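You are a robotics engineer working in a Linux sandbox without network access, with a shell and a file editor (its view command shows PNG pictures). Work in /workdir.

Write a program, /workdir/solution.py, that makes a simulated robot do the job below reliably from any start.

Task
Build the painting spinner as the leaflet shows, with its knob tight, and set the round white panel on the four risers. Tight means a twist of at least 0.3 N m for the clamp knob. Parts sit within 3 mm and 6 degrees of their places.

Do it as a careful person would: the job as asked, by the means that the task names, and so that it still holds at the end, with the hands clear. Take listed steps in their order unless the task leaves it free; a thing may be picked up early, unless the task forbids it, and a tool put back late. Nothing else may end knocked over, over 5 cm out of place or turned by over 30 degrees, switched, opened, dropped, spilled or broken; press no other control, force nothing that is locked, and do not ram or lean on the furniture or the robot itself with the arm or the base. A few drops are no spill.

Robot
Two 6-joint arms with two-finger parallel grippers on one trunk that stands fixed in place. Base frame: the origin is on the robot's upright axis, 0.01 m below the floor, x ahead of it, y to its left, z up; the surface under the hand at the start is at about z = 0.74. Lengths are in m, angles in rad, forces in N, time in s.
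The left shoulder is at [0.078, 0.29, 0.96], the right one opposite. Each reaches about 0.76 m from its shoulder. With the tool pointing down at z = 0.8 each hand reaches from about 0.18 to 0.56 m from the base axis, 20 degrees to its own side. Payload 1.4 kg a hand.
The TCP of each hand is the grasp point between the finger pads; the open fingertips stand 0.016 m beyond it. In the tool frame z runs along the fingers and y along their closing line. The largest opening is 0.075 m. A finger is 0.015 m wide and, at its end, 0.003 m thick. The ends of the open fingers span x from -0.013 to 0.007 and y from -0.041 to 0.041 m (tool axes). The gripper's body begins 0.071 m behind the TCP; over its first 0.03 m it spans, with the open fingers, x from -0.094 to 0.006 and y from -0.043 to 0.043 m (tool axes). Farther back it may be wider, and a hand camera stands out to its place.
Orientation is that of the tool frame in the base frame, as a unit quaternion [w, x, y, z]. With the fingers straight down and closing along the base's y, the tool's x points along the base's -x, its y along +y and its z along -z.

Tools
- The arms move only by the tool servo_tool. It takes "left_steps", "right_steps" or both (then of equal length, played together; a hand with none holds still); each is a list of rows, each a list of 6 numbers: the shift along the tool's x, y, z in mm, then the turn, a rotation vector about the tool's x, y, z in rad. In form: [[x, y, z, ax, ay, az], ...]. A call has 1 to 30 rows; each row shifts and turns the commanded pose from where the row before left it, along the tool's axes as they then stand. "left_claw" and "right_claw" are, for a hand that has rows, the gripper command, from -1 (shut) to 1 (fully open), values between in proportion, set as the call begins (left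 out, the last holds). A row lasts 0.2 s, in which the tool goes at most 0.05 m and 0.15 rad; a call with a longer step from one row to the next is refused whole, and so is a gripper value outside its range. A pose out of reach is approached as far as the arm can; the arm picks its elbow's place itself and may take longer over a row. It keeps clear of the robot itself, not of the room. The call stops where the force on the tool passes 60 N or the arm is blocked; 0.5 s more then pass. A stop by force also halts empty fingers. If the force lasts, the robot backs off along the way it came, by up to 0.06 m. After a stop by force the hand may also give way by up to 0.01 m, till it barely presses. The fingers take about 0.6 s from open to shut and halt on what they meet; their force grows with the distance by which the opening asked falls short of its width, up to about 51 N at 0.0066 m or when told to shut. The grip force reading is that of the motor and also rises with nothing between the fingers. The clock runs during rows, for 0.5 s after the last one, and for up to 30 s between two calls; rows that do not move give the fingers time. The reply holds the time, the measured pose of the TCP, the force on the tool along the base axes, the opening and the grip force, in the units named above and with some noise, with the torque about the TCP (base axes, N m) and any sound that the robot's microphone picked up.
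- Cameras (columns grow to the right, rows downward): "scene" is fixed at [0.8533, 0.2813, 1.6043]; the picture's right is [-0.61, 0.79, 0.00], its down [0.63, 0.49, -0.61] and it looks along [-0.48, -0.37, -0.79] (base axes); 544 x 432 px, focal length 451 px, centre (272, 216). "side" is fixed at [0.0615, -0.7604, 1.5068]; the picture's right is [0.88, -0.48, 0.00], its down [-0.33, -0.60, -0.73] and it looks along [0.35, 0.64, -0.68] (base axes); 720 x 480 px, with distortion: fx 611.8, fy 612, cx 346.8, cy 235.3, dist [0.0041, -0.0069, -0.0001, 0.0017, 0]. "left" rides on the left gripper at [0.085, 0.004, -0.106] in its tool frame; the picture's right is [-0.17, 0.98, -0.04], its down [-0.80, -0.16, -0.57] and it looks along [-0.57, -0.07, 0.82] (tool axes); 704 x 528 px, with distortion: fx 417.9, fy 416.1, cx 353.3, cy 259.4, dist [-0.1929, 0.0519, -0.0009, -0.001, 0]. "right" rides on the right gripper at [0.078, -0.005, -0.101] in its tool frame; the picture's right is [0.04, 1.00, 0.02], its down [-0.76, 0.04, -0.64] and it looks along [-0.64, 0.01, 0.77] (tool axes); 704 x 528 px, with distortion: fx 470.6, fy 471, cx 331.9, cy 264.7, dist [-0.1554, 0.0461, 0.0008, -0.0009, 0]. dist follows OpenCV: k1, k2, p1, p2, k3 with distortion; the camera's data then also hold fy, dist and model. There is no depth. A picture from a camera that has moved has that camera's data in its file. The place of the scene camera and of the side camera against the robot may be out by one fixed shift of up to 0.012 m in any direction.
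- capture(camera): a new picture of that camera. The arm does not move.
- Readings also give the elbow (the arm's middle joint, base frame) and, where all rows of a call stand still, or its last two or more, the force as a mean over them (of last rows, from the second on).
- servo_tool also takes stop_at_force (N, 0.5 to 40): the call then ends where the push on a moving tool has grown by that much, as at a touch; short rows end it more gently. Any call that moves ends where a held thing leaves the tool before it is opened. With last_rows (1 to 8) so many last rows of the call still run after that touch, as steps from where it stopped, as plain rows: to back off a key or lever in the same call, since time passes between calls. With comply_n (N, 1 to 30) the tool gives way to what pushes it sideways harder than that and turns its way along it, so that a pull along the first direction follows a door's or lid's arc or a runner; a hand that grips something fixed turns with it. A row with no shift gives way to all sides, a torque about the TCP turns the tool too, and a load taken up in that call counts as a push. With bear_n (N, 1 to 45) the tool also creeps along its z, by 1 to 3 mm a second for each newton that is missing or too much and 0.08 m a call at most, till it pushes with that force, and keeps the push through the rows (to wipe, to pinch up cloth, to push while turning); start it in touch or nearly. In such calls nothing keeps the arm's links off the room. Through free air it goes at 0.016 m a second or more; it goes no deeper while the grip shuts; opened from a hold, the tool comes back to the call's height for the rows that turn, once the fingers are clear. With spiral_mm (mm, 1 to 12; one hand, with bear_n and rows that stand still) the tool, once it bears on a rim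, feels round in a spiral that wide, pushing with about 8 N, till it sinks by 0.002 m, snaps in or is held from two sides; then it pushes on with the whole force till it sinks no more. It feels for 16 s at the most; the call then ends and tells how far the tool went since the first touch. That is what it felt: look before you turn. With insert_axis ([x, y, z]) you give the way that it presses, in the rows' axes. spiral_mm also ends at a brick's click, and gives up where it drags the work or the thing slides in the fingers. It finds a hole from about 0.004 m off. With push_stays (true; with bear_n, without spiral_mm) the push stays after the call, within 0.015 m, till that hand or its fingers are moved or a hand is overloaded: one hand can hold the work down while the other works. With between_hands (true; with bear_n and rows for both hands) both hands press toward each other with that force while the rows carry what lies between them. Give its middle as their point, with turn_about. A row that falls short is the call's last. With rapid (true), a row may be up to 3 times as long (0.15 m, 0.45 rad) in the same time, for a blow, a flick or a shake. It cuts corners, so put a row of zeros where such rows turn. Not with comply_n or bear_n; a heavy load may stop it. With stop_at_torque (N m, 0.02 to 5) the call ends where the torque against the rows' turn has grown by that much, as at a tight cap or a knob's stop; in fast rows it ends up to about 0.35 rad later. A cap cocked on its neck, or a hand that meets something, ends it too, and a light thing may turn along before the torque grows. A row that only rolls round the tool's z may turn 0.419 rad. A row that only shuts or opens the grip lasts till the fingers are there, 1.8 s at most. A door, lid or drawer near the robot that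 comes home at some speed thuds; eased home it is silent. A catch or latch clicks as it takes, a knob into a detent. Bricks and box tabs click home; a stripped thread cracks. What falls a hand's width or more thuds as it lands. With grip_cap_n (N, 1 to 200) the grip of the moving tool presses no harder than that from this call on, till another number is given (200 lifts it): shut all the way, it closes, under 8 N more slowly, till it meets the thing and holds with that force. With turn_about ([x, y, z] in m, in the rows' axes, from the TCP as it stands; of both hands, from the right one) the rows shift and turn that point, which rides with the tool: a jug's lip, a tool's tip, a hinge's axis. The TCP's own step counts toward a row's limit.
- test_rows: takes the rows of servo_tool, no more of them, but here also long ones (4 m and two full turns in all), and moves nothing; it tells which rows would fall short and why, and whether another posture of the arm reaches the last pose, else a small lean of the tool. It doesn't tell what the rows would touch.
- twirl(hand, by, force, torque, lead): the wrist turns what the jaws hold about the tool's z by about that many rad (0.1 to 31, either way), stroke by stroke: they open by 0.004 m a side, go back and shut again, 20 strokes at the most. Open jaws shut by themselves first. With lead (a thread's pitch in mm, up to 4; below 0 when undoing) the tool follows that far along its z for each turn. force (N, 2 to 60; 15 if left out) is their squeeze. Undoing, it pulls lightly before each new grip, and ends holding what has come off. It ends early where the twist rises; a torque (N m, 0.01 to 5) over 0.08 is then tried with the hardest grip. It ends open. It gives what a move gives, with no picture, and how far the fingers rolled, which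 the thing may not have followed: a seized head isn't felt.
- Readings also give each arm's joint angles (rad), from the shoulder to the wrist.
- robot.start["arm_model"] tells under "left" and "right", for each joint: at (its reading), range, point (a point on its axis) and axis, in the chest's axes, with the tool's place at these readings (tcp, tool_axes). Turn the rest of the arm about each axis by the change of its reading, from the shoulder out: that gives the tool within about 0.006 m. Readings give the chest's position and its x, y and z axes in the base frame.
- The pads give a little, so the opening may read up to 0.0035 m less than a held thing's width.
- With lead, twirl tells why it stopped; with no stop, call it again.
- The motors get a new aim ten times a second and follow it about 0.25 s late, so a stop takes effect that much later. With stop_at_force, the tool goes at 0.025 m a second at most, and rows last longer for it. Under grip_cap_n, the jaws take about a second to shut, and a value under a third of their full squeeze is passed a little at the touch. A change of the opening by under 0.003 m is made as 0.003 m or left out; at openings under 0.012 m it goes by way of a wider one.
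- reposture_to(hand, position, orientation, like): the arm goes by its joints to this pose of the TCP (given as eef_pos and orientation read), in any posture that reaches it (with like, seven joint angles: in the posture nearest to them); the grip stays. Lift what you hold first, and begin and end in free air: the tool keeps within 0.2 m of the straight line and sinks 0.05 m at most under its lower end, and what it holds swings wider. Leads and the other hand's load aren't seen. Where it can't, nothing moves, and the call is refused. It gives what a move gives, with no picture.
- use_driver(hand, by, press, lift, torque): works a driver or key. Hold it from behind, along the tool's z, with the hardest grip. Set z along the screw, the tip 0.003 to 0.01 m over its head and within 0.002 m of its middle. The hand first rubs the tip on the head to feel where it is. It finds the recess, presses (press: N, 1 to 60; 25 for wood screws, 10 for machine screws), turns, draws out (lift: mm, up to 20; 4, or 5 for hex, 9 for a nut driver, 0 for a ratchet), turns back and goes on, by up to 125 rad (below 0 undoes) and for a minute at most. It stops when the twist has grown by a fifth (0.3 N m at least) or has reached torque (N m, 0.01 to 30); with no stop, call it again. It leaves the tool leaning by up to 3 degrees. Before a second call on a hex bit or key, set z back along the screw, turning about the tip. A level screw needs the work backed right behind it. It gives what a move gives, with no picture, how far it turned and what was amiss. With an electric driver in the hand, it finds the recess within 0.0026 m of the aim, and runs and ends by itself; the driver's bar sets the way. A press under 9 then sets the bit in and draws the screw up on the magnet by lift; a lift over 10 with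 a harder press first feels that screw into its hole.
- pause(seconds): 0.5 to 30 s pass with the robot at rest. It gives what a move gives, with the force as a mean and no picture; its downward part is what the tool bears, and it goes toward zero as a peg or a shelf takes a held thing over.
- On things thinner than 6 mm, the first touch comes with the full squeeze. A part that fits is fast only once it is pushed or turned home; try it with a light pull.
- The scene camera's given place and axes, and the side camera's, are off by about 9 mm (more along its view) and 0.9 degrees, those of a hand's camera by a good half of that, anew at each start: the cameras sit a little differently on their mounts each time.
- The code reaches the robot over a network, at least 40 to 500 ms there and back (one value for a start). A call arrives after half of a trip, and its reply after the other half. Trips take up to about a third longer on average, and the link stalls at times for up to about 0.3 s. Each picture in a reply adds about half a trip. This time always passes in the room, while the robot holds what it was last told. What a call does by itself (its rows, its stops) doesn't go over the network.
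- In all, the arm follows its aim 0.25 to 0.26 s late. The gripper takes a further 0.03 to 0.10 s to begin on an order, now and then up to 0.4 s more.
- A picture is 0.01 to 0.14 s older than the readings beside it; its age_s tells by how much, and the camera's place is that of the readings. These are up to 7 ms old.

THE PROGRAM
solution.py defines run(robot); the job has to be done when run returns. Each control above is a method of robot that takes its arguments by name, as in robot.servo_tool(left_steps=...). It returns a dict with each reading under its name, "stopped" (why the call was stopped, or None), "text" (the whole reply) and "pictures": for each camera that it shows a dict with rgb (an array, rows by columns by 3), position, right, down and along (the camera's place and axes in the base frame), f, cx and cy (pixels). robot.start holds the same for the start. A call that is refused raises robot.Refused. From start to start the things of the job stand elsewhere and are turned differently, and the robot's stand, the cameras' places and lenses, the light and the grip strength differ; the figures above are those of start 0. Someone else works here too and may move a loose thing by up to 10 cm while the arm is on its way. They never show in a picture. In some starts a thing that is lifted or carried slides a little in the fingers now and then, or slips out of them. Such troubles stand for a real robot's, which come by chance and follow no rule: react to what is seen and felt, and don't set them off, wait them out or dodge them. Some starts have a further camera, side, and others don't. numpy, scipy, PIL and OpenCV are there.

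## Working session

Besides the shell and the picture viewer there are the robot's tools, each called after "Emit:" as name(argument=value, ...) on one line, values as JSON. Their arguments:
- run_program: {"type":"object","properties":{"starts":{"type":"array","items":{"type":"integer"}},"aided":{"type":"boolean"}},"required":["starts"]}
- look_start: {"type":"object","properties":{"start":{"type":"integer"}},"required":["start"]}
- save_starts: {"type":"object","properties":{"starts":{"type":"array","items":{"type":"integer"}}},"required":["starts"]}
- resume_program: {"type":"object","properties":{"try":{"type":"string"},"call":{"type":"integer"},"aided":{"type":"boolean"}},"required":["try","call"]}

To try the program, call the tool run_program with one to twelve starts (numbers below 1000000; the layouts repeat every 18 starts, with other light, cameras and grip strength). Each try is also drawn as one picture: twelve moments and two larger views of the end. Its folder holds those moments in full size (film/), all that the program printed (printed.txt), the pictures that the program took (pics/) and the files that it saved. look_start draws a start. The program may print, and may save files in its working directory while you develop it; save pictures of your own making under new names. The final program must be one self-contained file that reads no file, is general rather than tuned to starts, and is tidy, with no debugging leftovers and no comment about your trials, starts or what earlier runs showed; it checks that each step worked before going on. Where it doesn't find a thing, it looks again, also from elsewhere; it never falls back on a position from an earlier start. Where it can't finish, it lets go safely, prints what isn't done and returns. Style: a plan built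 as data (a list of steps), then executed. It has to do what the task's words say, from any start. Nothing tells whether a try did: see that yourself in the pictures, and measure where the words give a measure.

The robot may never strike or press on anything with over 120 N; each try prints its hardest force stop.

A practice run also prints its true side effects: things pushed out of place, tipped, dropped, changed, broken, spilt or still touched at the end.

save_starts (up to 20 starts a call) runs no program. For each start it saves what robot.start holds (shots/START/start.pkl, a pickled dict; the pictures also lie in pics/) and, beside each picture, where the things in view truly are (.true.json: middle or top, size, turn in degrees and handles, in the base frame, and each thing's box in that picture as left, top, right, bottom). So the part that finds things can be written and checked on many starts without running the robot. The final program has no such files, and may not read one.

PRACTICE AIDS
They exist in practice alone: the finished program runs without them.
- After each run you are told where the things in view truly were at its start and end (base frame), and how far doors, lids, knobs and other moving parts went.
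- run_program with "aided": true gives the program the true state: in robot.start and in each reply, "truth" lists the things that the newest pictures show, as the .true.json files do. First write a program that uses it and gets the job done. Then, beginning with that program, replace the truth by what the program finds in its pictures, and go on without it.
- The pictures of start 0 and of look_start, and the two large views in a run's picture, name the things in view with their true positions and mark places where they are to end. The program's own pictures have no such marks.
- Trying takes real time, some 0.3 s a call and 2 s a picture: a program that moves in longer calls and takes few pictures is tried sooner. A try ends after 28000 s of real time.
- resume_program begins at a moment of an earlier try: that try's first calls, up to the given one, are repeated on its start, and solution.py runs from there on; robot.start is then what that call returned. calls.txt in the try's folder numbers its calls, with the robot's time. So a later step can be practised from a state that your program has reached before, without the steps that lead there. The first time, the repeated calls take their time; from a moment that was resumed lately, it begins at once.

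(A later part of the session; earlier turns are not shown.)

```bash
cd /workdir; cat src/70_hands.py
```

```text
# ---------------------------------------------------------------- handling

APPROACH = 45  # length of the straight way to and from a grip
SPREADS = (20, 9)  # by how much the fingers open beyond a part's width, with room and without
EASY = 4  # the cost up to which a plan isn't worth improving


@dataclass
class Carry:
    """Which arm takes a part, by which grip, and to which pose."""
    cost: float = np.inf
    part: Part = None
    arm: Arm = None
    grip: np.ndarray = None
    goal: np.ndarray = None
    action: object = None  # the method that carries out a plan which only prepares for another
    second: object = None  # what the other arm does

    def __lt__(self, other):
        return self.cost < other.cost

    def __bool__(self):
        return bool(self.cost < np.inf)


class Hands(Finder):
    """Takes parts and puts them down."""

    unrest = 0.  # by how much costs are shaken, so that another try goes another way
    random = np.random.default_rng(0)
    THROAT = throat_shape()

    # ---- planning

    def strain(self, arm, tools, rise, most_lean=62 * DEG):
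        """How awkward these tool poses are, with the ways back and up from them; inf if out of reach."""
        lean = np.pi - tilt(tools)
        costs, near = np.full(lean.shape, np.inf), lean < most_lean
        near[near] = arm.slack(arm.joints(tools[near])) > -.09
        if near.any():
            read = arm.reading(tools[near])
            slack = np.min([arm.slack(arm.joints(at)) for at in (read, raised(read, rise), backed(read, APPROACH))], axis=0)
            costs[near] = np.where(slack > .05, 3 * ramp(slack, .35, .05) ** 2, np.inf)
        slant = (lean / (50 * DEG)) ** 2 + 2 * ramp(lean, 40 * DEG, 60 * DEG)
        return costs + slant + self.unrest * self.random.random(costs.shape)

    def spindles(self):
        """The parts onto which others are slipped."""
        return [part for part in self.parts if part.kind in (FOOT, HUB)]

    def pinches(self, part, tools):
        """Whether another part reaches in between the fingers at these poses."""
        others = self.things([part, *self.spindles()])[1:]
        return any(self.THROAT.apart(tools, *thing, 8.).min() < 8 for thing in others)

    def squeeze(self, arm, part, at, grip):
        """How tight it is round the open hand at a grip (inf if it doesn't fit), and how far it may open."""
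        tools = np.concatenate([raised(at @ grip, [3, 13, 28]), backed(raised(at @ grip, 3), [20, APPROACH])])
        room = min(self.room_for(arm.body, tools, [part]).min(), arm.body.distance(carry(inverse(grip), part.shape.skin)).min())
        options = [(np.inf, part.width(grip) + SPREADS[-1])]
        for penalty, spread in enumerate(SPREADS) if room > 4 and not self.pinches(part, tools[:3]) else ():
            opening = min(part.width(grip) + spread, FULL_OPENING)
            gaps = self.room_at(arm, tools, opening, [part])
            cost = 2 * penalty + 1.5 * ramp(gaps[0], 4.5, 2) + 3 * ramp(gaps[1:].min(), 12, 2) ** 2
            if gaps.min() > 2:
                options.append((cost + 2 * ramp(room, 30, 4) ** 2, opening))
            if gaps.min() > 2 and cost < 2 or gaps.min() < -4:
                break
        return min(options)

    def hidden(self, arm, part, at, grip):
        """The share of a part that other things hide from the camera as the hand comes to a grip."""
        points, eye = carry(at, part.shape.skin[::5]), place(backed(at @ grip, APPROACH) @ arm.lens)
        return np.any([shape.hides(carry(inverse(where), points), carry(inverse(where), eye[None])[0], -1)
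                       for shape, where in self.things([part]) if where[2, 3] > at[2, 3] + 15] or [[False]], axis=0).mean()

    def takings(self, part, at=None, shallow=False):
        """For each arm that can take a part: the arm, its grips and their costs."""
        if at is None and self.holder(part):
            return [(self.holder(part), self.holder(part).grip[None], np.zeros(1))]
        at, (grips, drawbacks), found = part.at if at is None else at, part.grips(shallow), []
        for arm in self.arms:
            costs = drawbacks[:, None] + self.strain(arm, at @ grips, 25) + 4 * np.abs((at @ grips)[..., 2, 1])
            choices = []
            for row, row_costs in zip(grips, costs):
                index, cost = cheapest(row_costs, lambda i: self.squeeze(arm, part, at, row[i])[0])
                if index:
                    choices.append((row[index], cost + 3 * self.hidden(arm, part, at, row[index])))
            if choices:
                found.append((arm, *map(np.array, zip(*choices))))
        return found if found or shallow or part.kind not in (COLLAR, KNOB) else self.takings(part, at, True)

    def plan(self, part, takings, goals, rise, clear_of=()):
        """The easiest way to lower a part to one of some goals; goals(arm, grips) gives their poses and costs."""
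        best = Carry()
        for arm, grips, costs in takings:
            poses, extra = goals(arm, grips)
            poses = np.broadcast_to(poses, (len(poses), *grips.shape))

            def tightness(i, j):
                if any(part.shape.apart(poses[i, j][None], *thing)[0] < 12 for thing in clear_of):
                    return np.inf
                return self.squeeze(arm, part, poses[i, j], grips[j])[0]

            index, cost = cheapest(costs + extra + self.strain(arm, poses @ grips, rise), tightness, 80)
            if cost < best.cost:
                best = Carry(cost, part, arm, grips[index[1]], poses[index].copy())
        return best

    def plan_to(self, part, seats, rise, takings=None, costs=0.):
        takings = self.takings(part) if takings is None else takings
        return self.plan(part, takings, lambda *_: (seats[:, None], np.reshape(costs, (-1, 1))), rise)

    def free_spots(self, part):
        """Clear spots on the board, those in easy reach of both arms first."""
        spots = carry(self.board, self.scale * grid(np.arange(-135, 120, 15), np.arange(-60, 390, 15), [0]))
        room = np.min([shape.distance(carry(inverse(at), spots + 8 * Z)) for shape, at in self.things([part])[1:]]
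                      + [norm(spots - self.on_board(WASHER_PEG), axis=1) - 15], axis=0) - min(part.shape.size, 30)
        reach = np.max([norm((spots - arm.root)[:, :2], axis=1) for arm in self.arms], axis=0)
        chosen = []
        for i in np.argsort(reach + 4 * (45 - room).clip(0) + 2 * (320 - spots[:, 0]).clip(0)):
            if room[i] > 15 and all(norm(spots[i] - other) > 50 for other in chosen):
                chosen.append(spots[i])
        return chosen[:10]

    def plan_aside(self, part, onward=lambda at: 0., may_topple=False):
        """The easiest way to put a part on a clear spot; onward(pose) tells what it costs to go on from there."""
        def goals(arm, grips):
            yaw, pitch = grid(heading(spot - arm.root) + span(105, 15) * DEG, span(56, 8) * DEG).T
            poses = pointing(yaw, pitch)[:, None] @ inverse(grips)
            poses[..., :3, 3] = spot
            poses, lean = part.resting(poses, spot[2]), np.abs(tilt(poses) - lie)
            drop = (spot[2] + .5 - carry(poses @ grips, FINGER[1:3])[..., 2].min(-1)).clip(0, 10)
            poses = raised(poses, drop)
            corners = carry(inverse(self.board) @ poses, part.shape.corners) / self.scale
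            fine = (((corners > BOARD_LOW - 15) & (corners < BOARD_HIGH + 15))[..., :2].all((-1, -2))
                    & (carry(poses @ grips, arm.body.corners)[..., 2].min(-1) > spot[2] + 2) & ((lean < part.steady_lean()) | may_topple))
            averted = np.abs(wrap(heading(poses[..., :3, 2]) - heading(arm.root - spot)))
            return poses, np.where(fine, drop + lean / (5 * DEG) + np.sin(lie) * (4 + 2 * averted), np.inf)

        best, takings = Carry(), self.takings(part)
        for tried, spot in enumerate(self.free_spots(part)):
            for lie in part.lies():
                plan = self.plan(part, takings, goals, 25, self.things([part])[1:])
                if plan < best:
                    cost = plan.cost + 1 + onward(part.settled(plan.goal, spot[2]))
                    best = min(best, replace(plan, cost=cost, action=self.set_aside))
            if best and tried >= 2:
                break
        return best

    def plan_drag(self, part):
        """The easiest way to draw a part along under the shut fingertips, to where it can be taken."""
        if self.holder(part) or abs(part.at[2, 2]) < .99:
            return Carry()
        distance, direction = grid((20, 45, 90), heading(self.board[:3, 0]) + np.arange(8) * 45 * DEG).T
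        goals = pose(distance[:, None] * level(direction)) @ part.at
        tools = pointing(*grid(np.arange(24) * 15 * DEG, span(48, 8) * DEG).T) @ pose(-PAD)
        tools = pose(place(part.at)) @ raised(tools, part.height / 2 - carry(tools, FINGER[1:3])[..., 2].min(1))
        grips, plans = inverse(part.at) @ tools, [Carry()]
        for goal in goals[self.board_shape.distance(carry(inverse(self.board), place(goals))) < 50]:
            way = nudged(raised(part.at, 3), np.linspace(0, 1, 6)[:, None] * gap(goal, part.at))
            if goal[0, 3] > 230 and self.room_for(part.shape, way, [part]).min() > -1.5:
                onward = min((costs.min() for *_, costs in self.takings(part, goal)), default=np.inf)
                for arm in self.arms if onward < np.inf else ():
                    index, cost = cheapest(self.strain(arm, way[[0, -1], None] @ grips, 35).max(0), lambda i: (
                        0 if self.room_at(arm, way @ grips[i], 0, [part]).min() > 5 else np.inf))
                    if index:
                        plans.append(Carry(cost + onward + 8, part, arm, grips[index], goal, self.drag))
        return min(plans)

    def plan_pass(self, part, seats):
        """How one hand can pass a part to the other, so that it is then the right way up for these seats."""
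        poses = pose(self.random.uniform((300, -80, 170), (450, 80, 290), (2500, 3)) + self.board[2, 3] * Z,
                     Rotation.from_quat(self.random.normal(size=(2500, 4))).as_rotvec())
        poses = poses[(self.room_for(part.shape, poses, [part]) > 30) & (part.shape.apart(poses, self.TRUNK, np.eye(4)) > 20)]
        wanted = part.grips()[0].reshape(-1, 4, 4)
        wanted = wanted[tilt(seats[0] @ wanted) > 135 * DEG]
        best = Carry()
        for giver, grips, costs in self.takings(part):
            taker = self.other(giver)
            giving = costs + self.strain(giver, poses[:, None] @ grips, 0, 100 * DEG)
            taking = (in_batches(lambda some: self.strain(taker, some[:, None] @ wanted, 0, 100 * DEG), poses)
                      + self.strain(taker, seats[:, None] @ wanted, 45).min(0).clip(0, 5))
            side_by_side = norm(place(grips)[:, None] - place(wanted), axis=2) > 80
            rows = np.argsort(giving.min(1) + taking.min(1))[:60]

            def tightness(row, i, j):
                at = poses[rows[row]]
                tools = backed(at @ wanted[j], [0, APPROACH])
                hand, q = taker.hand(part.width(wanted[j]) + SPREADS[0]), taker.joints(taker.reading(tools))
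                room = min(self.room_between(taker, q, [], at @ grips[i]).min(),
                           hand.apart(tools, giver.hand(45), at @ grips[i]).min(),
                           self.room_at(giver, (at @ grips[i])[None], 45, [part])[0])
                return 3 * ramp(room, 40, 15) + self.squeeze(taker, part, at, wanted[j])[0] if room > 15 else np.inf

            index, cost = cheapest(giving[rows, :, None] + taking[rows, None] + np.where(side_by_side, 0, np.inf), tightness, 400)
            if cost < best.cost:
                taking = Carry(cost, part, taker, wanted[index[2]], poses[rows[index[0]]])
                best = Carry(cost, part, giver, grips[index[1]], taking.goal, self.turn_over, taking)
        return best

    # ---- doing

    def holder(self, part):
        return next((arm for arm in self.arms if arm.load is part), None)

    def sight_load(self, arm, views):
        """Note how the part sits in the fingers, where it may have slid or swung; one picture tells its distance poorly."""
        part, expected = arm.load, arm.load_at
        if not arm.holds():
            raise Trouble(f"the {part.kind.name} is not between the fingers")
        swings = about(place(arm.at @ pose(PAD)), np.outer(span(24, 3) * DEG, arm.at[:3, 1])) @ expected
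        slid = scan(views, part.shape, swings, grid(span(12, 1), [0], span(12, 1)) @ arm.at[:3, :3].T)
        found = best_fit(views, part.shape, [expected, slid[0], *swings[[6, 7, 9, 10]], *part.lookalikes(expected)],
                         leeway([2, .8, 2], [.8, 3, .8], arm.at), self.things(), (10, 6, 4, 3, 2, 1.5))
        trace_fit("held", views, part, found, arm.at[:3, :3].T @ gap(found.at, expected).reshape(2, 3).T * [1, 1 / DEG])  # dev
        change, ray = gap(found.at, expected)[:3], unit(place(expected) - place(views[0].at))
        seen = found.score > .27 + .1 * ramp(norm(change), 8, 20)
        if seen:
            along, likely = dot(change, ray), .7 + 1.5 * norm(np.cross(change, ray)) if found.witnesses < 2 else np.inf
            arm.grip = inverse(pose((np.clip(along, -likely, likely) - along) * ray) @ found.at) @ arm.at
        return seen

    def watch(self, arm, tools):
        """Bring the free hand's camera to where it sees this hand's load from the side, clear of these tool poses."""
        watcher, middle = self.other(arm), place(arm.load_at)
        skin = carry(inverse(arm.grip), arm.load.shape.skin)

        def drawback(tool):
            q, eye = watcher.joints(watcher.reading(tool))[None], place(tool @ watcher.lens)
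            if any(self.room_between(watcher, q, [(watcher.hand(), tool[None])], at)[0] < 30 for at in tools):
                return np.inf
            between = heading(middle - eye) - heading(middle - place(arm.at @ arm.lens))
            hidden = arm.hand().hides(skin, carry(inverse(arm.at), eye[None])[0], 3).mean()
            return 1.5 / ((1 - hidden) * np.sin(between) ** 2 + .05)

        watcher.open(FULL_OPENING)
        self.face(watcher, middle - 15 * Z, 290 + arm.load.shape.size / 2, 0, 10, drawback)

    def approach(self, part, arm, grip, opening):
        """Bring the fingers near a part, after a last look at it."""
        self.park(self.other(arm))
        arm.open(max(opening, 50))
        self.travel(arm, backed(part.at @ grip, APPROACH))
        self.refresh(part, self.look(arm))
        arm.open(opening)
        arm.glide(backed(part.at @ grip, 25))

    def reach_for(self, part, arm, grip):
        """Bring the open fingers round a part."""
        self.approach(part, arm, grip, self.squeeze(arm, part, part.at, grip)[1])
        arm.glide(raised(part.at @ grip, 3))
        arm.settle(part.at @ grip, 1)

    def refresh(self, part, view):
        if not self.confirm(part, [view], part.at):
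            part.lost = True
            raise Trouble(f"the {part.kind.name} is not where it was")

    def close_on(self, part, arm, grip):
        arm.open(0)
        trace("gripped", arm.opening, part.width(grip), gap(part.at @ grip, arm.at))  # dev
        if not arm.holds(part.width(grip)):
            part.lost = not self.holder(part)
            raise Trouble(f"the fingers missed the {part.kind.name}")
        arm.load, arm.grip_is_bad = part, False
        arm.grip = grip @ twist(untwist(inverse(part.at @ grip) @ arm.at) * [1, 0, 1, 0, 1, 0])

    def take(self, plan):
        """Grip a part and lift it, unless it is in the hand already."""
        part, arm, grip = plan.part, plan.arm, plan.grip
        trace("take", part.kind.name, arm.side, plan.cost, "lean", 180 - tilt(part.at @ grip) / DEG, 180 - tilt(plan.goal @ grip) / DEG)  # dev
        if arm.load is part:
            return
        self.reach_for(part, arm, grip)
        self.close_on(part, arm, grip)
        arm.glide(raised(arm.at, self.lift_for(part)), 8)
        self.sight_load(arm, [self.look(arm, at_load=True)])

    def let_go(self, arm, rise=35):
        """Ease off, open the fingers and lift the hand clear."""
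        part, tool = arm.load, arm.at
        part.at, arm.load = arm.load_at, None
        if norm(place(arm.aim) - place(arm.read)) > 3:
            arm.push(tool)
        arm.open(self.squeeze(arm, part, part.at, arm.grip)[1])
        arm.glide(raised(tool, rise))

    def set_aside(self, plan):
        """Put a part on the board, and see how it has come to lie."""
        part, arm = plan.part, plan.arm
        self.take(plan)
        tool, doubt = plan.goal @ plan.grip, 25 * arm.grip_is_bad
        self.park(self.other(arm))
        self.travel(arm, raised(tool, 25 + doubt))
        seen = self.sight_load(arm, [self.look(arm, at_load=True)])
        tool = part.resting(tool @ inverse(arm.grip), self.board[2, 3]) @ arm.grip
        if seen:
            arm.glide(raised(tool, 7))
        arm.sink(tool, 1)
        self.let_go(arm)
        settled = part.settled(part.at, self.board[2, 3])
        if not seen or abs(tilt(settled) - tilt(part.at)) > 14 * DEG or not self.confirm(part, [self.look(arm)], settled):
            self.search(part)

    def drag(self, plan):
        """Draw a part along under the shut fingertips, and see where it has got to."""
        part, arm = plan.part, plan.arm
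        self.approach(part, arm, plan.grip, 0)
        arm.settle(raised(part.at @ plan.grip, 5), 1)
        arm.sink(part.at @ plan.grip, -4)
        arm.sweep(lambda share: pose(share * (place(plan.goal) - place(part.at))) @ arm.aim, 4)
        arm.glide(raised(arm.at, 35))
        self.search(part)

    def turn_over(self, giving):
        """Turn a part the right way up by passing it from one hand to the other."""
        taking = giving.second
        part, giver, taker = giving.part, giving.arm, taking.arm
        self.take(giving)
        self.park(taker)
        self.travel(giver, giving.goal @ giver.grip)
        taker.open(part.width(taking.grip) + SPREADS[0])
        self.travel(taker, backed(giver.load_at @ taking.grip, APPROACH))
        views, expected = [self.look(taker, at_load=True)], giver.load_at
        guess = scan(views, part.shape, [expected], grid(*[span(8, 1)] * 3))[0]
        found = best_fit(views, part.shape, [expected, guess], leeway(4, 1.5), (), (14, 10, 6, 4, 3, 2))
        trace_fit("passed", views, part, found, gap(found.at, expected) * [1, 1, 1, 57, 57, 57])  # dev
        part.at = found.at if found.score > .3 else expected
        taker.glide(backed(part.at @ taking.grip, 25))
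        taker.settle(part.at @ taking.grip, 1)
        self.close_on(part, taker, taking.grip)
        giver.load = None
        giver.open(giver.opening + SPREADS[0])
        giver.glide(backed(giver.at, APPROACH))
        self.park(giver)
        self.sight_load(taker, [self.look(taker, at_load=True)])

    def lift_for(self, part):
        """How far a part has to be lifted straight to come free."""
        lifts = np.arange(25, 90, 10)
        free = self.room_for(part.shape, raised(part.at, lifts), [part]) > 6
        return lifts[free.argmax()]

    def withdraw(self, arm):
        """Bring the hand out of whatever is round it, by the freest straight way that doesn't run into anything."""
        ends = np.concatenate([raised(arm.at, [75, 50]), backed(raised(arm.at, [20, 0]), 50), raised(arm.at, [25])])
        ends, ways = ends[arm.slack(arm.joints(arm.reading(ends))) > .02], []
        for end in ends:
            tools = nudged(arm.at, np.linspace(0, 1, 11)[:, None] * gap(end, arm.at))
            gaps = self.room_at(arm, tools)
            if arm.load:
                gaps = np.minimum(gaps, self.room_for(arm.load.shape, tools @ inverse(arm.grip), self.spindles()))
            straight_up = norm((place(end) - place(arm.at))[:2]) < 1
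            if (straight_up if arm.load else gaps[0] < 20) and gaps.min() > min(gaps[0], 4) - 3:
                ways.append((gaps.clip(None, 10).sum().round(), end))
        if ways:
            arm.glide(max(ways, key=lambda way: way[0])[1])
```

```bash
cd /workdir; sed -n 1,330p src/80_build.py
```

```text
# ---------------------------------------------------------------- building

@dataclass
class Seat:
    """Where a part goes, at the kit's full size."""
    kind: Kind
    height: float  # of its middle over the board
    rim: float  # how far above that it first meets its spindle, stud or hole
    give: float = 0  # how far that gives way under a light push
    short: float = 0  # how far above its seat it is let go, to keep the fingers clear


SEATS = {seat.kind: seat for seat in (
    Seat(COLLAR, 31, 65), Seat(BEARING, 45, 49), Seat(SHIELD, 56, 37), Seat(HUB, 92, 27), Seat(ARM, 106, 24),
    Seat(WASHER, 114.5, 10, short=3), Seat(KNOB, 124.5, 7.5), Seat(RISER, 127.5, 11, give=7), Seat(PANEL, 145, 14))}
FEELING = np.vstack([np.zeros((2, 3)), 1.6 * level(np.arange(5) * 144 * DEG)])  # where a part is tried, round its seat
TIGHT, AIMED_TWIST = .4, .55  # N m on the knob: the least that is accepted, and what is aimed at
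PANEL_BITE = 16  # how far the tool's grasp point lies inside the panel's rim


class Builder(Hands):
    """The steps of the leaflet."""

    knob_turned = knob_twist = 0.
    panel_taken_at = None
    panel_doubted = False  # a look at the panel's edge may mislead, so a second look from above overrules it

    # ---- the spinner

    def all_of(self, kind, fitted=None):
        return [part for part in self.parts if part.kind is kind and fitted in (None, part.fitted)]

    def stack(self):
        """The foot with all that is fitted to it."""
        return [part for part in self.parts if part.fitted or part.kind is FOOT]

    def rotor(self):
        return [part for part in self.parts if part.fitted and part.kind in (HUB, ARM, RISER)]

    def on_axis(self, height):
        """The pose on the spindle's axis at this height, turned with the hub."""
        yaw = heading(self.all_of(HUB)[0].at[:3, 0]) if self.rotor() else 0.
        return pose([*place(self.all_of(FOOT)[0].at)[:2], self.board[2, 3] + height * self.scale], yaw * Z)

    def note_turn(self, angle):
        turn = about(place(self.on_axis(0)), angle * Z)
        for part in self.rotor():
            part.at = turn @ part.at
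        return turn

    def joined(self, parts, height):
        """Several parts as one shape, with its pose on the spindle's axis."""
        frame, shape = self.on_axis(height), Shape()
        for part in parts:
            shape.join(part.shape, inverse(frame) @ part.at)
        return shape.finished(), frame

    def sight_foot(self, views, reach):
        """Note where the foot has slid to, if it is in sight."""
        stack = self.stack()
        shape, frame = self.joined(stack[:1] if self.rotor() else stack, 10)
        others = self.in_sight(stack[:1] if self.rotor() else stack)
        slid = scan(views, shape, [frame], level_shifts(reach, 1.5), others)[0]
        found = best_fit(views, shape, [frame, slid], leeway([2, 2, .3], .1), others)
        trace("foot", found.score, found.count, gap(found.at, frame)[:3])  # dev
        if found.count < 80:
            return
        if found.score < .3:
            raise Trouble("the spinner's foot is not where it was")
        for part in stack:
            part.at = pose((place(found.at) - place(frame)) * [1, 1, 0]) @ part.at

    def sight_rotor(self, views):
        """Note how the rotor has turned."""
        rotor = self.rotor()
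        (shape, frame), others = self.joined(rotor, 106), self.in_sight(rotor)
        turns = frame @ rolls(Z, span(90 if len(rotor) == 2 else 45, 1.5))
        turned = scan(views, shape, turns, level_shifts(1.5, 1.5), others)[0]
        found = best_fit(views, shape, [frame, turned], leeway(.5, [.1, .1, 4]), others)
        trace("rotor", found.score, found.count, gap(found.at, frame) * [1, 1, 1, 57, 57, 57], true_of("hub"))  # dev
        if found.evidence < .15:
            raise Trouble("the spinner is not as expected")
        self.note_turn(gap(found.at, frame)[5])

    def sight_spinner(self, views, reach=12):
        """Note how the spinner stands, and correct the poses of the cameras and hands by what they see of it."""
        self.sight_foot(views, reach)
        if self.rotor():
            self.sight_rotor(views)
        (shape, frame), others = self.joined(self.stack(), 80), self.in_sight(self.stack())
        for view in views:
            aside = scan([view], shape, [frame], level_shifts(8, .7) @ view.at[:3, :3].T, others)[0]
            found = max((fit([view], shape, guess, lever(view.at, frame) @ leeway(1.5, .4), (*wide, 4, 3, 2, 1.5), others, frame)
                         for guess, wide in ((frame, ()), (frame, (14, 10, 7)), (aside, (7,)))), key=lambda each: each.score)
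            trace("  tie", view.arm.side, found.score, found.count, gap(found.at, frame) * [1, 1, 1, 57, 57, 57])  # dev
            view.at = frame @ inverse(found.at) @ view.at
            if view.read is view.arm.read:
                view.arm.trim = gap(view.at @ inverse(view.arm.lens), view.arm.truly(view.read))
        for part in self.all_of(ARM, True):
            found = fit(views, part.shape, part.at, leeway(.1, [.05, .05, 1]), (3, 2, 1.5), self.in_sight([part]))
            part.at = nudged(part.at, gap(found.at, part.at) * [0, 0, 0, 0, 0, 1])

    def find_spinner(self):
        """Look from several sides where the spinner stands; gives the pictures."""
        foot, *fitted = self.stack()
        views = self.look_from_sides(place(self.board if foot.lost else foot.at) + 30 * Z, 330)
        if not foot.lost:
            with suppress(Trouble):
                self.sight_spinner(views, 25)
                return views
        before = foot.at
        for part in fitted:
            part.lost = True
        try:
            self.search(foot)
        finally:
            for part in fitted:
                part.at, part.lost = pose((place(foot.at) - place(before)) * [1, 1, 0]) @ part.at, False
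        views = self.look_from_sides(place(foot.at) + 30 * Z, 330)
        self.sight_spinner(views)
        return views

    def refresh(self, part, view):
        if part.fitted:
            self.sight_spinner([view])
        else:
            super().refresh(part, view)

    def plan_spin(self, angle):
        """How to turn the rotor: by the knob, or before that is on, by an arm or the hub."""
        handle = (self.all_of(KNOB, True) or self.all_of(ARM, True) or self.all_of(HUB))[0]
        grips, drawbacks = handle.grips()
        grips, drawbacks = grips.reshape(-1, 4, 4), np.repeat(drawbacks, grips.shape[1])
        poses = about(place(self.on_axis(0)), np.linspace(0, angle, 4)[:, None] * Z) @ handle.at
        plans = [Carry()]
        for arm in self.arms:
            index, cost = cheapest(drawbacks + self.strain(arm, poses[:, None] @ grips, 35).max(0),
                                   lambda i: self.squeeze(arm, handle, handle.at, grips[i])[0])
            if index and not arm.load:
                plans.append(Carry(cost, handle, arm, grips[index], poses[-1]))
        return min(plans)

    def spin(self, angle):
        plan = self.plan_spin(angle)
        arm, handle = plan.arm, plan.part
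        trace("spin", angle / DEG, arm.side, plan.cost)  # dev
        self.reach_for(handle, arm, plan.grip)
        arm.open(0)
        arm.circle(arm.at, place(self.on_axis(0)), angle)
        self.note_turn(angle)
        arm.open(handle.width(plan.grip) + SPREADS[0])
        arm.glide(raised(arm.at, 35))
        self.sight_spinner([self.look(arm)])

    def with_best_turn(self, planner, angles):
        """A plan; first the rotor is turned, where that makes it much easier."""
        best, turn = planner(), 0
        least = best.cost - 1.5
        for angle in np.outer(angles, (-DEG, DEG)).flat if self.rotor() else ():
            if best.cost > EASY - 1.5:
                self.note_turn(angle)
                plan = planner()
                self.note_turn(-angle)
                if plan.cost < least and self.plan_spin(angle):
                    best, turn, least = plan, angle, plan.cost
        if not turn:
            return best
        self.spin(turn)
        return planner()

    # ---- fitting a part

    def places(self, part):
        """The poses in which a part would sit right, and what speaks against each."""
        seat = self.on_axis(SEATS[part.kind].height)
        if part.kind is HUB:
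            turns = np.arange(0, 360, 10)
            best = heading(place(seat) - self.nearer_arm(place(seat)).root) / DEG + 45
            return seat @ rolls(Z, turns), np.abs(wrap(turns - best, 90)) / 20
        if part.kind is ARM:
            slots, lower = seat @ rolls(Z, (0, 90, 180, 270)), [each for each in self.all_of(ARM, True) if each is not part]
            return (slots[np.abs(slots[:, :3, 0] @ lower[0].at[:3, 0]) < .5] @ FLIP if lower else slots), 0.
        if part.kind is RISER:
            holes = [pose(place(seat) + sign * ARM_HOLES[1] * self.scale * spoke.at[:3, 0])
                     for spoke, sign in product(self.all_of(ARM), (-1, 1))]
            return np.concatenate([part.turns(hole) for hole in holes if all(
                norm(place(hole) - place(riser.at)) > 30 for riser in self.all_of(RISER, True))]), 0.
        return part.turns(seat), 0.

    def plan_fitting(self, part, at=None):
        if part.kind is KNOB:
            return self.plan(part, self.takings(part, at), self.stroke_starts, 30)
        seats, costs = self.places(part)
        return self.plan_to(part, seats, SEATS[part.kind].rim + 20, self.takings(part, at), costs)

    def search(self, part):
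        """A part that was lost near the spinner may have fallen onto it."""
        if part.kind is not FOOT and part.at is not None and norm((place(part.at) - place(self.on_axis(0)))[:2]) < 160:
            part.lost = True
            views, seat = self.find_spinner(), SEATS[part.kind]
            poses = self.places(part)[0][::24 if part.kind.sides == 24 else 1]
            if part.kind is ARM:
                poses = (poses[:, None, None] @ rolls(Z, span(9, 3))[:, None] @ rolls(X, (0, 90))).reshape(-1, 4, 4)
            shifts = grid(span(12, 2), span(12, 2), np.arange(0, seat.rim + 4, 2))
            guesses = scan(views, part.shape, poses, shifts, self.things())[:3]
            found = best_fit(views, part.shape, guesses, leeway(3, 6), self.things())
            trace_fit("fallen", views, part, found)  # dev
            if found.evidence > .3 and found.witnesses >= 2:
                part.at, part.lost = found.at, False
                return
        super().search(part)

    def next_part(self, kind):
        """The loose part of this kind to fit next: the one in the hand, or an arm that lies the right way up."""
        parts = self.all_of(kind, False)
        for part in self.all_of(FOOT) + parts:
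            if part.lost:
                self.find_spinner() if part.kind is FOOT else self.search(part)
        return max(parts, key=lambda part: 3 * bool(self.holder(part)) + part.at[2, 2] * (1 if len(parts) > 1 else -1))

    def fetch(self, kind):
        """A plan that takes a part to its seat. A part that lies awkwardly is first made easier to take."""
        for _ in range(5):
            part = self.next_part(kind)
            parts = self.all_of(RISER, False) if kind is RISER and not self.holder(part) else [part]
            turns = {RISER: (30, 60, 90, 15, 45), ARM: (25, 45)}.get(kind, ())
            plan = self.with_best_turn(lambda: min(map(self.plan_fitting, parts)), turns)
            for bearable, planner in ((12 if kind is RISER else EASY, self.plan_detour), (15, self.plan_turning),
                                      (10, self.plan_clearing), (15, self.plan_drag)):
                if plan.cost > bearable:
                    plan = min(plan, planner(part))
                    trace("fetch", kind.name, planner.__name__, plan.cost)  # dev
            if not plan:
                break
            if not plan.action:
                return plan
            plan.action(plan)
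        raise Trouble(f"there is no way to bring the {kind.name} to its place")

    def plan_detour(self, part):
        """How to put a part where it is easier to take to its seat, or at least more nearly upright."""
        return self.plan_aside(part, lambda at: min(
            self.plan_fitting(part, at).cost, 25 + 5 * tilt(at) * (not part.kind.reversible)))

    def plan_turning(self, part):
        """How to turn an arm over that lies the wrong way up."""
        seats = self.places(part)[0]
        wrong = part.kind is ARM and dot(part.at[:3, 2], seats[0, :3, 2]) < .7
        return self.plan_pass(part, seats) if wrong else Carry()

    def plan_clearing(self, part):
        """How to make room for taking a part by putting a neighbour aside."""
        def onward(at):
            before, other.at = other.at, at
            cost = min(self.plan_fitting(part).cost, self.plan_detour(part).cost, 40 if apart < 30 else np.inf)
            other.at = before
            return cost

        plans = [Carry()]
        for other in [] if self.holder(part) else self.parts:
            if other is not part and other.kind.tips and other.kind is not RISER and not (other.fitted or other.lost):
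                apart = other.shape.apart(other.at[None], part.shape, part.at, 120.)[0]
                if apart < 120:
                    plans.append(self.plan_aside(other, onward))
        return min(plans)

    def look_at_load(self, arm):
        return [self.look(each, at_load=True) for each in (arm, self.other(arm))]

    def line_up(self, arm, goal):
        """See the spinner and the held part with both cameras; gives the part's goal as it now stands."""
        views, before = self.look_at_load(arm), self.on_axis(0)
        self.sight_spinner(views)
        if not self.sight_load(arm, views):
            arm.grip_is_bad = True
            raise Trouble(f"the {arm.load.kind.name} is not in the fingers as expected")
        goal = self.on_axis(0) @ inverse(before) @ goal
        if arm.load.kind is RISER:
            holes = place(self.places(arm.load)[0])
            goal[:3, 3] = holes[norm(holes - place(goal), axis=1).argmin()]
        trace("lined", gap(arm.load_at, goal)[:3], true_of(arm.load.kind.name.split()[-1], arm.load_at), true_of("foot"), true_of("hub"))  # dev
        return goal

    def hover(self, arm, goal, rim):
        """Bring the held part over its goal, with the other hand's camera looking on."""
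        self.park(self.other(arm))
        self.travel(arm, raised(goal @ arm.grip, rim + 20))
        self.watch(arm, raised(goal @ arm.grip, [0, rim + 30]))

    def insert(self, arm, goal):
        """Lower the held part onto its spindle or into its hole, feeling round where it doesn't go in at once."""
        part = arm.load
        seat, notched = SEATS[part.kind], part.kind is ARM and goal[2, 2] < 0
        rim = (seat.rim - 7 * notched) * self.scale
        low = 5.5 if notched else seat.short + 1.5
        entered = max(rim - seat.give - 9, low + 1.5)
        self.hover(arm, goal, rim)
        for attempt, offset in enumerate(FEELING):
            goal = self.line_up(arm, goal)
            tool = pose(offset) @ goal @ arm.grip
            arm.descend(tool, rim + 4)
            trace("hover", gap(arm.at, tool)[:3], rim, true_of(part.kind.name.split()[-1], goal), true_of("foot"))  # dev
            for _ in range(3):
                arm.sink(tool, low, rim - 1)
                stuck = arm.height_over(tool)
                if stuck < low + 1.5:
                    break
                trace("blocked", gap(arm.at, tool)[:3], true_of(part.kind.name.split()[-1], goal), true_of("foot"))  # dev
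                if attempt or stuck < rim - 3:
                    arm.wiggle(place(goal), 2.5, 3 * DEG * (part.kind is ARM))
                    trace("wiggled", gap(arm.at, tool)[:3], arm.force, true_of(part.kind.name.split()[-1], goal), true_of("foot"))  # dev
                if arm.height_over(tool) > stuck - 2:
                    break
            if arm.height_over(tool) < entered:
                goal = self.mesh(arm, goal) if notched else goal
                self.let_go(arm, max(rim + 15, 35))
                return goal
            arm.glide(raised(tool, rim + 20))
        arm.grip_is_bad = True
        raise Trouble(f"the {part.kind.name} doesn't go in")

    def mesh(self, arm, goal):
        """Work the upper arm into the lower one's notch. Where it catches, it may swing in the fingers, so look too."""
        for aside in ((0, 4), (0, -4), (3, 5), (-3, -5), (3, -5), (-3, 5), (0, 6), (0, -6)):
            if arm.sink(goal @ arm.grip, .5):
                goal = self.line_up(arm, goal)
                trace("meshed?", gap(arm.load_at, goal) * [1, 1, 1, 57, 57, 57], true_of("arm", arm.load_at))  # dev
                if gap(arm.load_at, goal)[2] < 3:
```

```bash
cd /workdir; sed -n 331,640p src/80_build.py
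```

```text
                    break
            arm.hop(goal @ arm.grip, goal[:3, :2] @ aside)
            trace("hopped", aside, gap(arm.at, goal @ arm.grip)[:3], arm.force, true_of("arm", arm.load_at), true_of("foot"))  # dev
        return goal

    def check_seated(self, part, seat):
        """See that a part that was let go sits in its place; a part that sits elsewhere counts as loose again."""
        part.at, part.fitted = seat, True
        with suppress(Trouble):
            views = [self.look(arm) for arm in self.arms]
            self.sight_spinner(views)
            if self.sits(part, self.fit_near_seat(part, views), .45 if part.kind is ARM else .35):
                return
        self.inspect(part)

    def fit_near_seat(self, part, views):
        """The best fit of a part in its seat, or caught somewhere above that; an arm may then be canted."""
        others, lifts = self.in_sight([part]), np.outer(np.arange(SEATS[part.kind].rim + 2), Z)
        cants = pose(turn=grid(span(9, 9), span(4, 2), [0]) * DEG) if part.kind is ARM else np.eye(4)[None]
        guesses = [part.at, *scan(views, part.shape, part.at @ cants, lifts, others)[:3]]
        found = best_fit(views, part.shape, guesses, leeway([.5, .5, 1], [1, 1, .5]), others, (4, 3, 2, 1.5))
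        trace_fit("seated", views, part, found, gap(found.at, part.at) * [1, 1, 1, 57, 57, 57], [true_of(part.kind.name.split()[-1], part.at)])  # dev
        return found

    @staticmethod
    def sits(part, found, least_score):
        miss = gap(found.at, part.at)
        return found.score > least_score and norm(miss[:2]) < 2.5 and abs(miss[2]) < 2.5 and norm(miss[3:5]) < 5 * DEG

    def inspect(self, *parts):
        """Look from several sides whether parts sit in their places."""
        views = self.find_spinner()
        for part in parts:
            found = self.fit_near_seat(part, views)
            if not self.sits(part, found, .27):
                part.at, part.fitted, part.lost = found.at, False, found.score < .3
                raise Trouble(f"the {part.kind.name} doesn't sit in its place")

    def fit_part(self, kind):
        """Bring a part to its seat, unless it has slipped into it by itself."""
        self.next_part(kind)
        for part in self.all_of(kind, False):
            seats = self.places(part)[0]
            misses = norm(gap(seats, part.at) * [1, 1, 1, 20, 20, 10], axis=1)
            if misses.min() < 4 and not self.holder(part):
                return self.check_seated(part, seats[misses.argmin()])
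        plan = self.fetch(kind)
        self.take(plan)
        return self.check_seated(plan.part, self.insert(plan.arm, plan.goal))

    def check_risers(self):
        """See that all risers still stand in their holes; one that was found missing is fitted again first."""
        for _ in self.all_of(RISER, False):
            self.fit_part(RISER)
        self.inspect(*self.all_of(RISER))

    # ---- the knob

    def stroke_starts(self, arm, grips):
        """The knob's poses on the stud, the cheaper the farther each grip can turn it from there."""
        poses = self.on_axis(SEATS[KNOB].height) @ rolls(Z, -np.arange(36) * 10)
        free = np.isfinite(self.strain(arm, poses[:, None] @ grips, 8))
        steps = np.cumprod([np.roll(free, -i, 0) for i in range(22)], 0).sum(0)
        slant = 8 * ramp(np.pi - tilt(grips), 30 * DEG, 60 * DEG)
        return poses[:, None], np.where(steps > 6, 80 / np.maximum(steps, 1) - 80 / 22 + slant, np.inf)

    def plan_brace(self, arm, tool):
        """Where the other hand's fingers keep the cross from turning along, and how far the knob then turns in a stroke."""
        helper, hub = self.other(arm), self.on_axis(104)
        tools = about(place(hub), -np.arange(23)[:, None] * 10 * DEG * Z) @ tool
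        q = arm.joints(arm.reading(tools))
        free = (arm.slack(arm.joints(arm.reading(raised(tools, 8)))) > .04) & (arm.slack(q) > .04)
        spoke, yaw, pitch = grid(heading(hub[:3, 0]) + np.arange(4) * 90 * DEG, span(90, 15) * DEG, np.arange(30, 75, 10) * DEG).T
        ahead = level(spoke - 90 * DEG)
        tips = place(hub) + 128 * self.scale * level(spoke) + 29 * ahead
        braces = pose(tips) @ pointing(heading(tips - helper.root) + yaw, pitch) @ pose(-PAD)
        costs = self.strain(helper, braces, 40, 80 * DEG) / 3 + 3 * np.abs(dot(braces[:, :3, 2], ahead) + .2)

        def steps(i):
            if self.room_at(helper, raised(braces[i], [0, 20, 40]), 0).min() < 4:
                return 0
            return np.cumprod(free & (self.room_between(arm, q, [(arm.hand(45), tools)], braces[i]) > 20)).sum()

        index, _ = cheapest(costs, lambda i: 100 / max(steps(i) - 1, .1) - 100 / free.cumprod().sum(), 120)
        if not index or steps(*index) < 7:
            return Carry()
        trace("brace", steps(*index), free.cumprod().sum(), spoke[index] / DEG, yaw[index] / DEG, pitch[index] / DEG)  # dev
        return Carry(0., arm=helper, goal=braces[index], second=(steps(*index) - 1) * 10 * DEG)

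    def stroke(self, arm, tool, length):
        """Turn the gripped knob clockwise, in steps that shrink as the twist rises; gives the angle turned."""
        middle, turned, idle = place(self.on_axis(0)), 0., np.clip(arm.moment[2], 0, .15)
        while turned < length and self.knob_twist < AIMED_TWIST:
            step = 50 if self.knob_turned < 3 * 360 * DEG else 25
            if self.knob_twist > .2:
                step = np.clip((AIMED_TWIST - self.knob_twist) * 45, 4, 15)
            step = min(step * DEG, length - turned)
            arm.circle(about(middle, -turned * Z) @ tool, middle, -step, 4 if self.knob_turned < 360 * DEG else 1)
            turned, self.knob_turned = turned + step, self.knob_turned + step
            torque = arm.moment + np.cross(place(arm.at) - middle, arm.force) / 1000
            self.knob_twist = max(self.knob_twist, torque[2] - idle)
            trace("  turn", self.knob_turned / DEG, torque[2], idle, gap(arm.aim, arm.read) * [1, 1, 1, 57, 57, 57], arm.force, true_of("knob"), true_of("hub"))  # dev
        return turned

    def screw_on_knob(self):
        """Set the knob on the stud and turn it tight, while the other hand holds the cross."""
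        knob = self.all_of(KNOB)[0]
        plan = self.plan_fitting(knob) if knob.fitted else self.fetch(KNOB)
        if not plan:
            raise Trouble("there is no way to turn the knob")
        arm, helper, goal, opening = plan.arm, self.other(plan.arm), plan.goal, knob.width(plan.grip) + 11
        bracing = self.with_best_turn(lambda: self.plan_brace(arm, goal @ plan.grip), (20, 45))
        if not bracing:
            raise Trouble("there is no room to hold the cross")
        if knob.fitted:
            arm.open(opening)
            self.park(helper)
            self.travel(arm, raised(goal @ plan.grip, 30))
            self.sight_spinner([self.look(arm)])
        else:
            self.knob_turned = self.knob_twist = 0.
            self.take(plan)
            self.hover(arm, goal, 10)
            goal = self.line_up(arm, goal)
            arm.descend(goal @ arm.grip, 11)
            trace("hover", gap(arm.at, goal @ arm.grip)[:3], true_of("knob"), true_of("hub"))  # dev
            arm.sink(goal @ arm.grip, 1)
            start = raised(goal @ arm.grip, arm.height_over(goal @ arm.grip))
        goal[:3, 3] = place(self.on_axis(SEATS[KNOB].height))
        tool = goal @ self.ideal_grip(knob, plan.grip)
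        bracing = self.plan_brace(arm, tool) or bracing
        brace, length = bracing.goal, bracing.second
        helper.open(0)
        self.travel(helper, raised(brace, 40))
        self.look(helper)
        helper.glide(brace)
        while self.knob_twist < AIMED_TWIST:
            if not arm.load:
                arm.glide(tool)
                arm.settle(tool, 1.5)
                arm.open(0)
                start = tool
            if not arm.holds(knob.width(plan.grip)) or self.knob_turned > 14 * 360 * DEG:
                knob.fitted, knob.lost = False, True
                raise Trouble("the knob doesn't take the thread")
            before = self.knob_twist
            turned = self.stroke(arm, start, length)
            arm.load, knob.at, knob.fitted = None, goal, True
            arm.open(opening)
            arm.circle(about(place(goal), -turned * Z) @ tool, place(goal), turned)
            if min(before, self.knob_twist) > TIGHT:
                break
        arm.glide(raised(tool, 30))
        helper.glide(raised(brace, 40))
        self.note_turn(-5 * DEG)
        self.park(helper)
        self.inspect(knob)

    @staticmethod
    def ideal_grip(part, grip):
        """The planned grip that is most like an actual one."""
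        grips = part.grips()[0].reshape(-1, 4, 4)
        nearest = grips[norm(gap(grips, grip)[:, 3:], axis=1).argmin()]
        return pose(turn=gap(grip, nearest)[5] * Z) @ nearest

    # ---- the panel

    def edge_grips(self, arm, panel, at, pivot):
        """The easiest way to hold the panel by its rim: cost, its pose turned to suit, and the tilt that the wrist needs."""
        yaw, dip = grid(heading(place(at) - arm.root) + np.arange(10, 75, 3) * DEG, np.arange(0, 20, 1.5) * DEG).T
        poses, grip = pose(place(at), yaw[:, None] * Z), self.edge_grip(panel)
        tools, low = (poses @ about(point, dip[:, None] * Y) @ grip for point in (pivot, place(grip)))
        ways = np.stack([tools, raised(tools, 25), low, self.swung(arm, low, 25), self.swung(arm, low, 50)], 1)
        slack = arm.slack(arm.joints(arm.reading(ways))).min(1)

        def tightness(i):
            room = self.room_at(arm, ways[i], 38, [panel]).min()
            return 4 * ramp(room, 16, 4) if room > 4 else np.inf

        index, cost = cheapest(np.where(slack > .06, dip / (5 * DEG) + 2 * ramp(slack, .16, .06), np.inf), tightness, 150)
        return Carry(cost, panel, arm, grip, poses[index] @ about(pivot, dip[index] * Y)) if index else Carry()

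    @staticmethod
    def edge_grip(panel):
        return pose(turn=Y * np.pi / 2) @ pose((PANEL_BITE - panel.shape.size) * Z, Z * np.pi / 2)

    @staticmethod
    def swung(arm, tools, by):
        """Level tools drawn back as the arm swings about its shoulder, which leaves the wrist as it is."""
        here, there = place(tools) - arm.root, place(backed(tools, by)) - arm.root
        outward = level(heading(here)) * (norm(there[..., :2], axis=-1) - norm(here[..., :2], axis=-1))[..., None]
        return about(arm.root, (heading(there) - heading(here))[..., None] * Z) @ pose(outward) @ tools

    def take_panel(self, arm, panel):
        if panel.lost or not self.confirm(panel, self.look_from_sides(place(panel.at), 350), panel.at, 12):
            self.search(panel)
        plan = self.edge_grips(arm, panel, panel.at, place(self.edge_grip(panel)))
        if not plan:
            raise Trouble("there is no way to take the panel")
        tool, before = plan.goal @ plan.grip, panel.at
        trace("take panel", plan.cost, tilt(plan.goal) / DEG, true_of("round"))  # dev
        self.park(self.other(arm))
        self.travel(arm, self.swung(arm, tool, 50))
        in_place = self.confirm(panel, [self.look(arm)], before) and norm(place(panel.at) - place(before)) < 18
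        panel.at = before
        if not (in_place or self.panel_doubted):
            self.panel_doubted = True
            raise Trouble("the panel seems to have moved")
        arm.open(38)
        arm.glide(self.swung(arm, tool, 42))
        arm.glide(tool)
        arm.settle(tool, 1.5)
        shift = (place(arm.at) - place(tool)) * [1, 1, 0]
        arm.open(0)
        arm.load, arm.grip, arm.grip_is_bad = panel, inverse(plan.goal) @ pose(shift) @ tool, False
        panel.home, self.panel_taken_at = before, tool
        arm.swing(arm.joints(raised(arm.read, 30 + 110 * tilt(plan.goal))), 6)
        arm.allow_for_lag()
        trace("panel held", arm.opening, true_of("round"), place(arm.load_at), tilt(arm.load_at) / DEG)  # dev

    def return_panel(self, arm):
        """Put the held panel back where it was taken."""
        panel, tool = arm.load, self.panel_taken_at
        self.park(self.other(arm))
        self.travel(arm, raised(tool, 30 + 110 * tilt(tool @ inverse(arm.grip))))
        arm.push(tool, 4)
        arm.load, panel.at = None, panel.home
        arm.open(38)
        arm.glide(self.swung(arm, tool, 50))

    def lay_panel(self):
        """Lay the panel between the risers' pins: far rim first, then the near rim is let down on the lower finger."""
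        arm, watcher = self.arms
        panel, seat = self.all_of(PANEL)[0], self.on_axis(SEATS[PANEL].height)
        far_rim = np.array([panel.shape.size * np.sqrt(.5), 0, -panel.height / 2])
        plan = self.with_best_turn(lambda: self.edge_grips(arm, panel, seat, far_rim), (15, 30, 45))
        if not plan:
            raise Trouble("there is no way to lay the panel")
        if not arm.load:
            self.take_panel(arm, panel)
        self.park(watcher)
        self.travel(arm, raised(plan.goal @ arm.grip, 25))
        watcher.open(FULL_OPENING)
        views = []
        for yaw in (30, -30):
            self.face(watcher, place(seat), 380, yaw, 10)
            views.append(self.look(watcher, at_load=True))
        self.sight_spinner(views)
        shift = (place(self.on_axis(0)) - place(seat)) * [1, 1, 0]
        guess = scan(views, panel.shape, [arm.load_at], grid(span(20, 2), span(20, 2), span(6, 2)))[0]
        found = fit(views, panel.shape, guess, leeway([3, 3, 1], [1, 1, .1]), (6, 4, 3, 2, 1.5), self.things())
        trace_fit("panel", views, panel, found, gap(found.at, arm.load_at) * [1, 1, 1, 57, 57, 57], [true_of("round"), true_of("hub")])  # dev
        if found.score < .35 or not arm.holds(panel.height):
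            arm.grip_is_bad = self.unrest > .5
            raise Trouble("the panel is not in the fingers as expected")
        arm.grip = inverse(found.at) @ arm.at
        tool = pose(shift) @ plan.goal @ arm.grip
        if self.room_at(arm, tool[None], 38)[0] < 2:
            raise Trouble("a riser is in the hand's way")
        arm.descend(tool, 16)
        trace("hover", true_of("round"), true_of("hub"))  # dev
        arm.sink(tool, 0)
        trace("down", true_of("round"), true_of("hub"))  # dev
        dip = tilt(plan.goal)
        low = pose(place(plan.goal @ about(far_rim, -dip * Y) @ arm.grip) + shift - place(tool)) @ tool
        arm.load, panel.at = None, seat
        arm.open(panel.height + 5 + 2 * PANEL_BITE * dip)
        arm.push(low, 4)
        trace("low", true_of("round"), true_of("hub"))  # dev
        arm.open(38)
        arm.glide(self.swung(arm, low, 50))
        self.check_seated(panel, pose(shift) @ seat)

    # ---- after trouble

    def recover(self):
        """Give up a load that isn't held right, bring both hands clear, and see how the spinner stands."""
        self.unrest += .5
        for arm in self.arms:
            if arm.load and not arm.holds():
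                arm.load.at, arm.load.lost, arm.load = arm.load_at, True, None
            if not arm.load:
                arm.open(arm.opening + 15)
            self.withdraw(arm)
        for arm in sorted(self.arms, key=lambda arm: arm.load is not None):
            if arm.load and (arm.grip_is_bad or not arm.holds(arm.load.width(arm.grip))):
                self.put_down(arm)
            self.park(arm)
        if self.parts:
            self.find_spinner()

    def put_down(self, arm):
        """Put down the hand's load, if it has one, without relying on how it sits in the fingers."""
        part, arm.grip_is_bad = arm.load, True
        if part and part.kind is PANEL:
            self.return_panel(arm)
        elif part and (plan := self.plan_aside(part) or self.plan_aside(part, may_topple=True)):
            self.set_aside(plan)

    def finish(self):
        """Put down whatever is still held, and leave the hands clear."""
        for action, arm in product((self.withdraw, self.put_down, self.park), self.arms):
            with suppress(Trouble, self.robot.Refused):
                action(arm)
```

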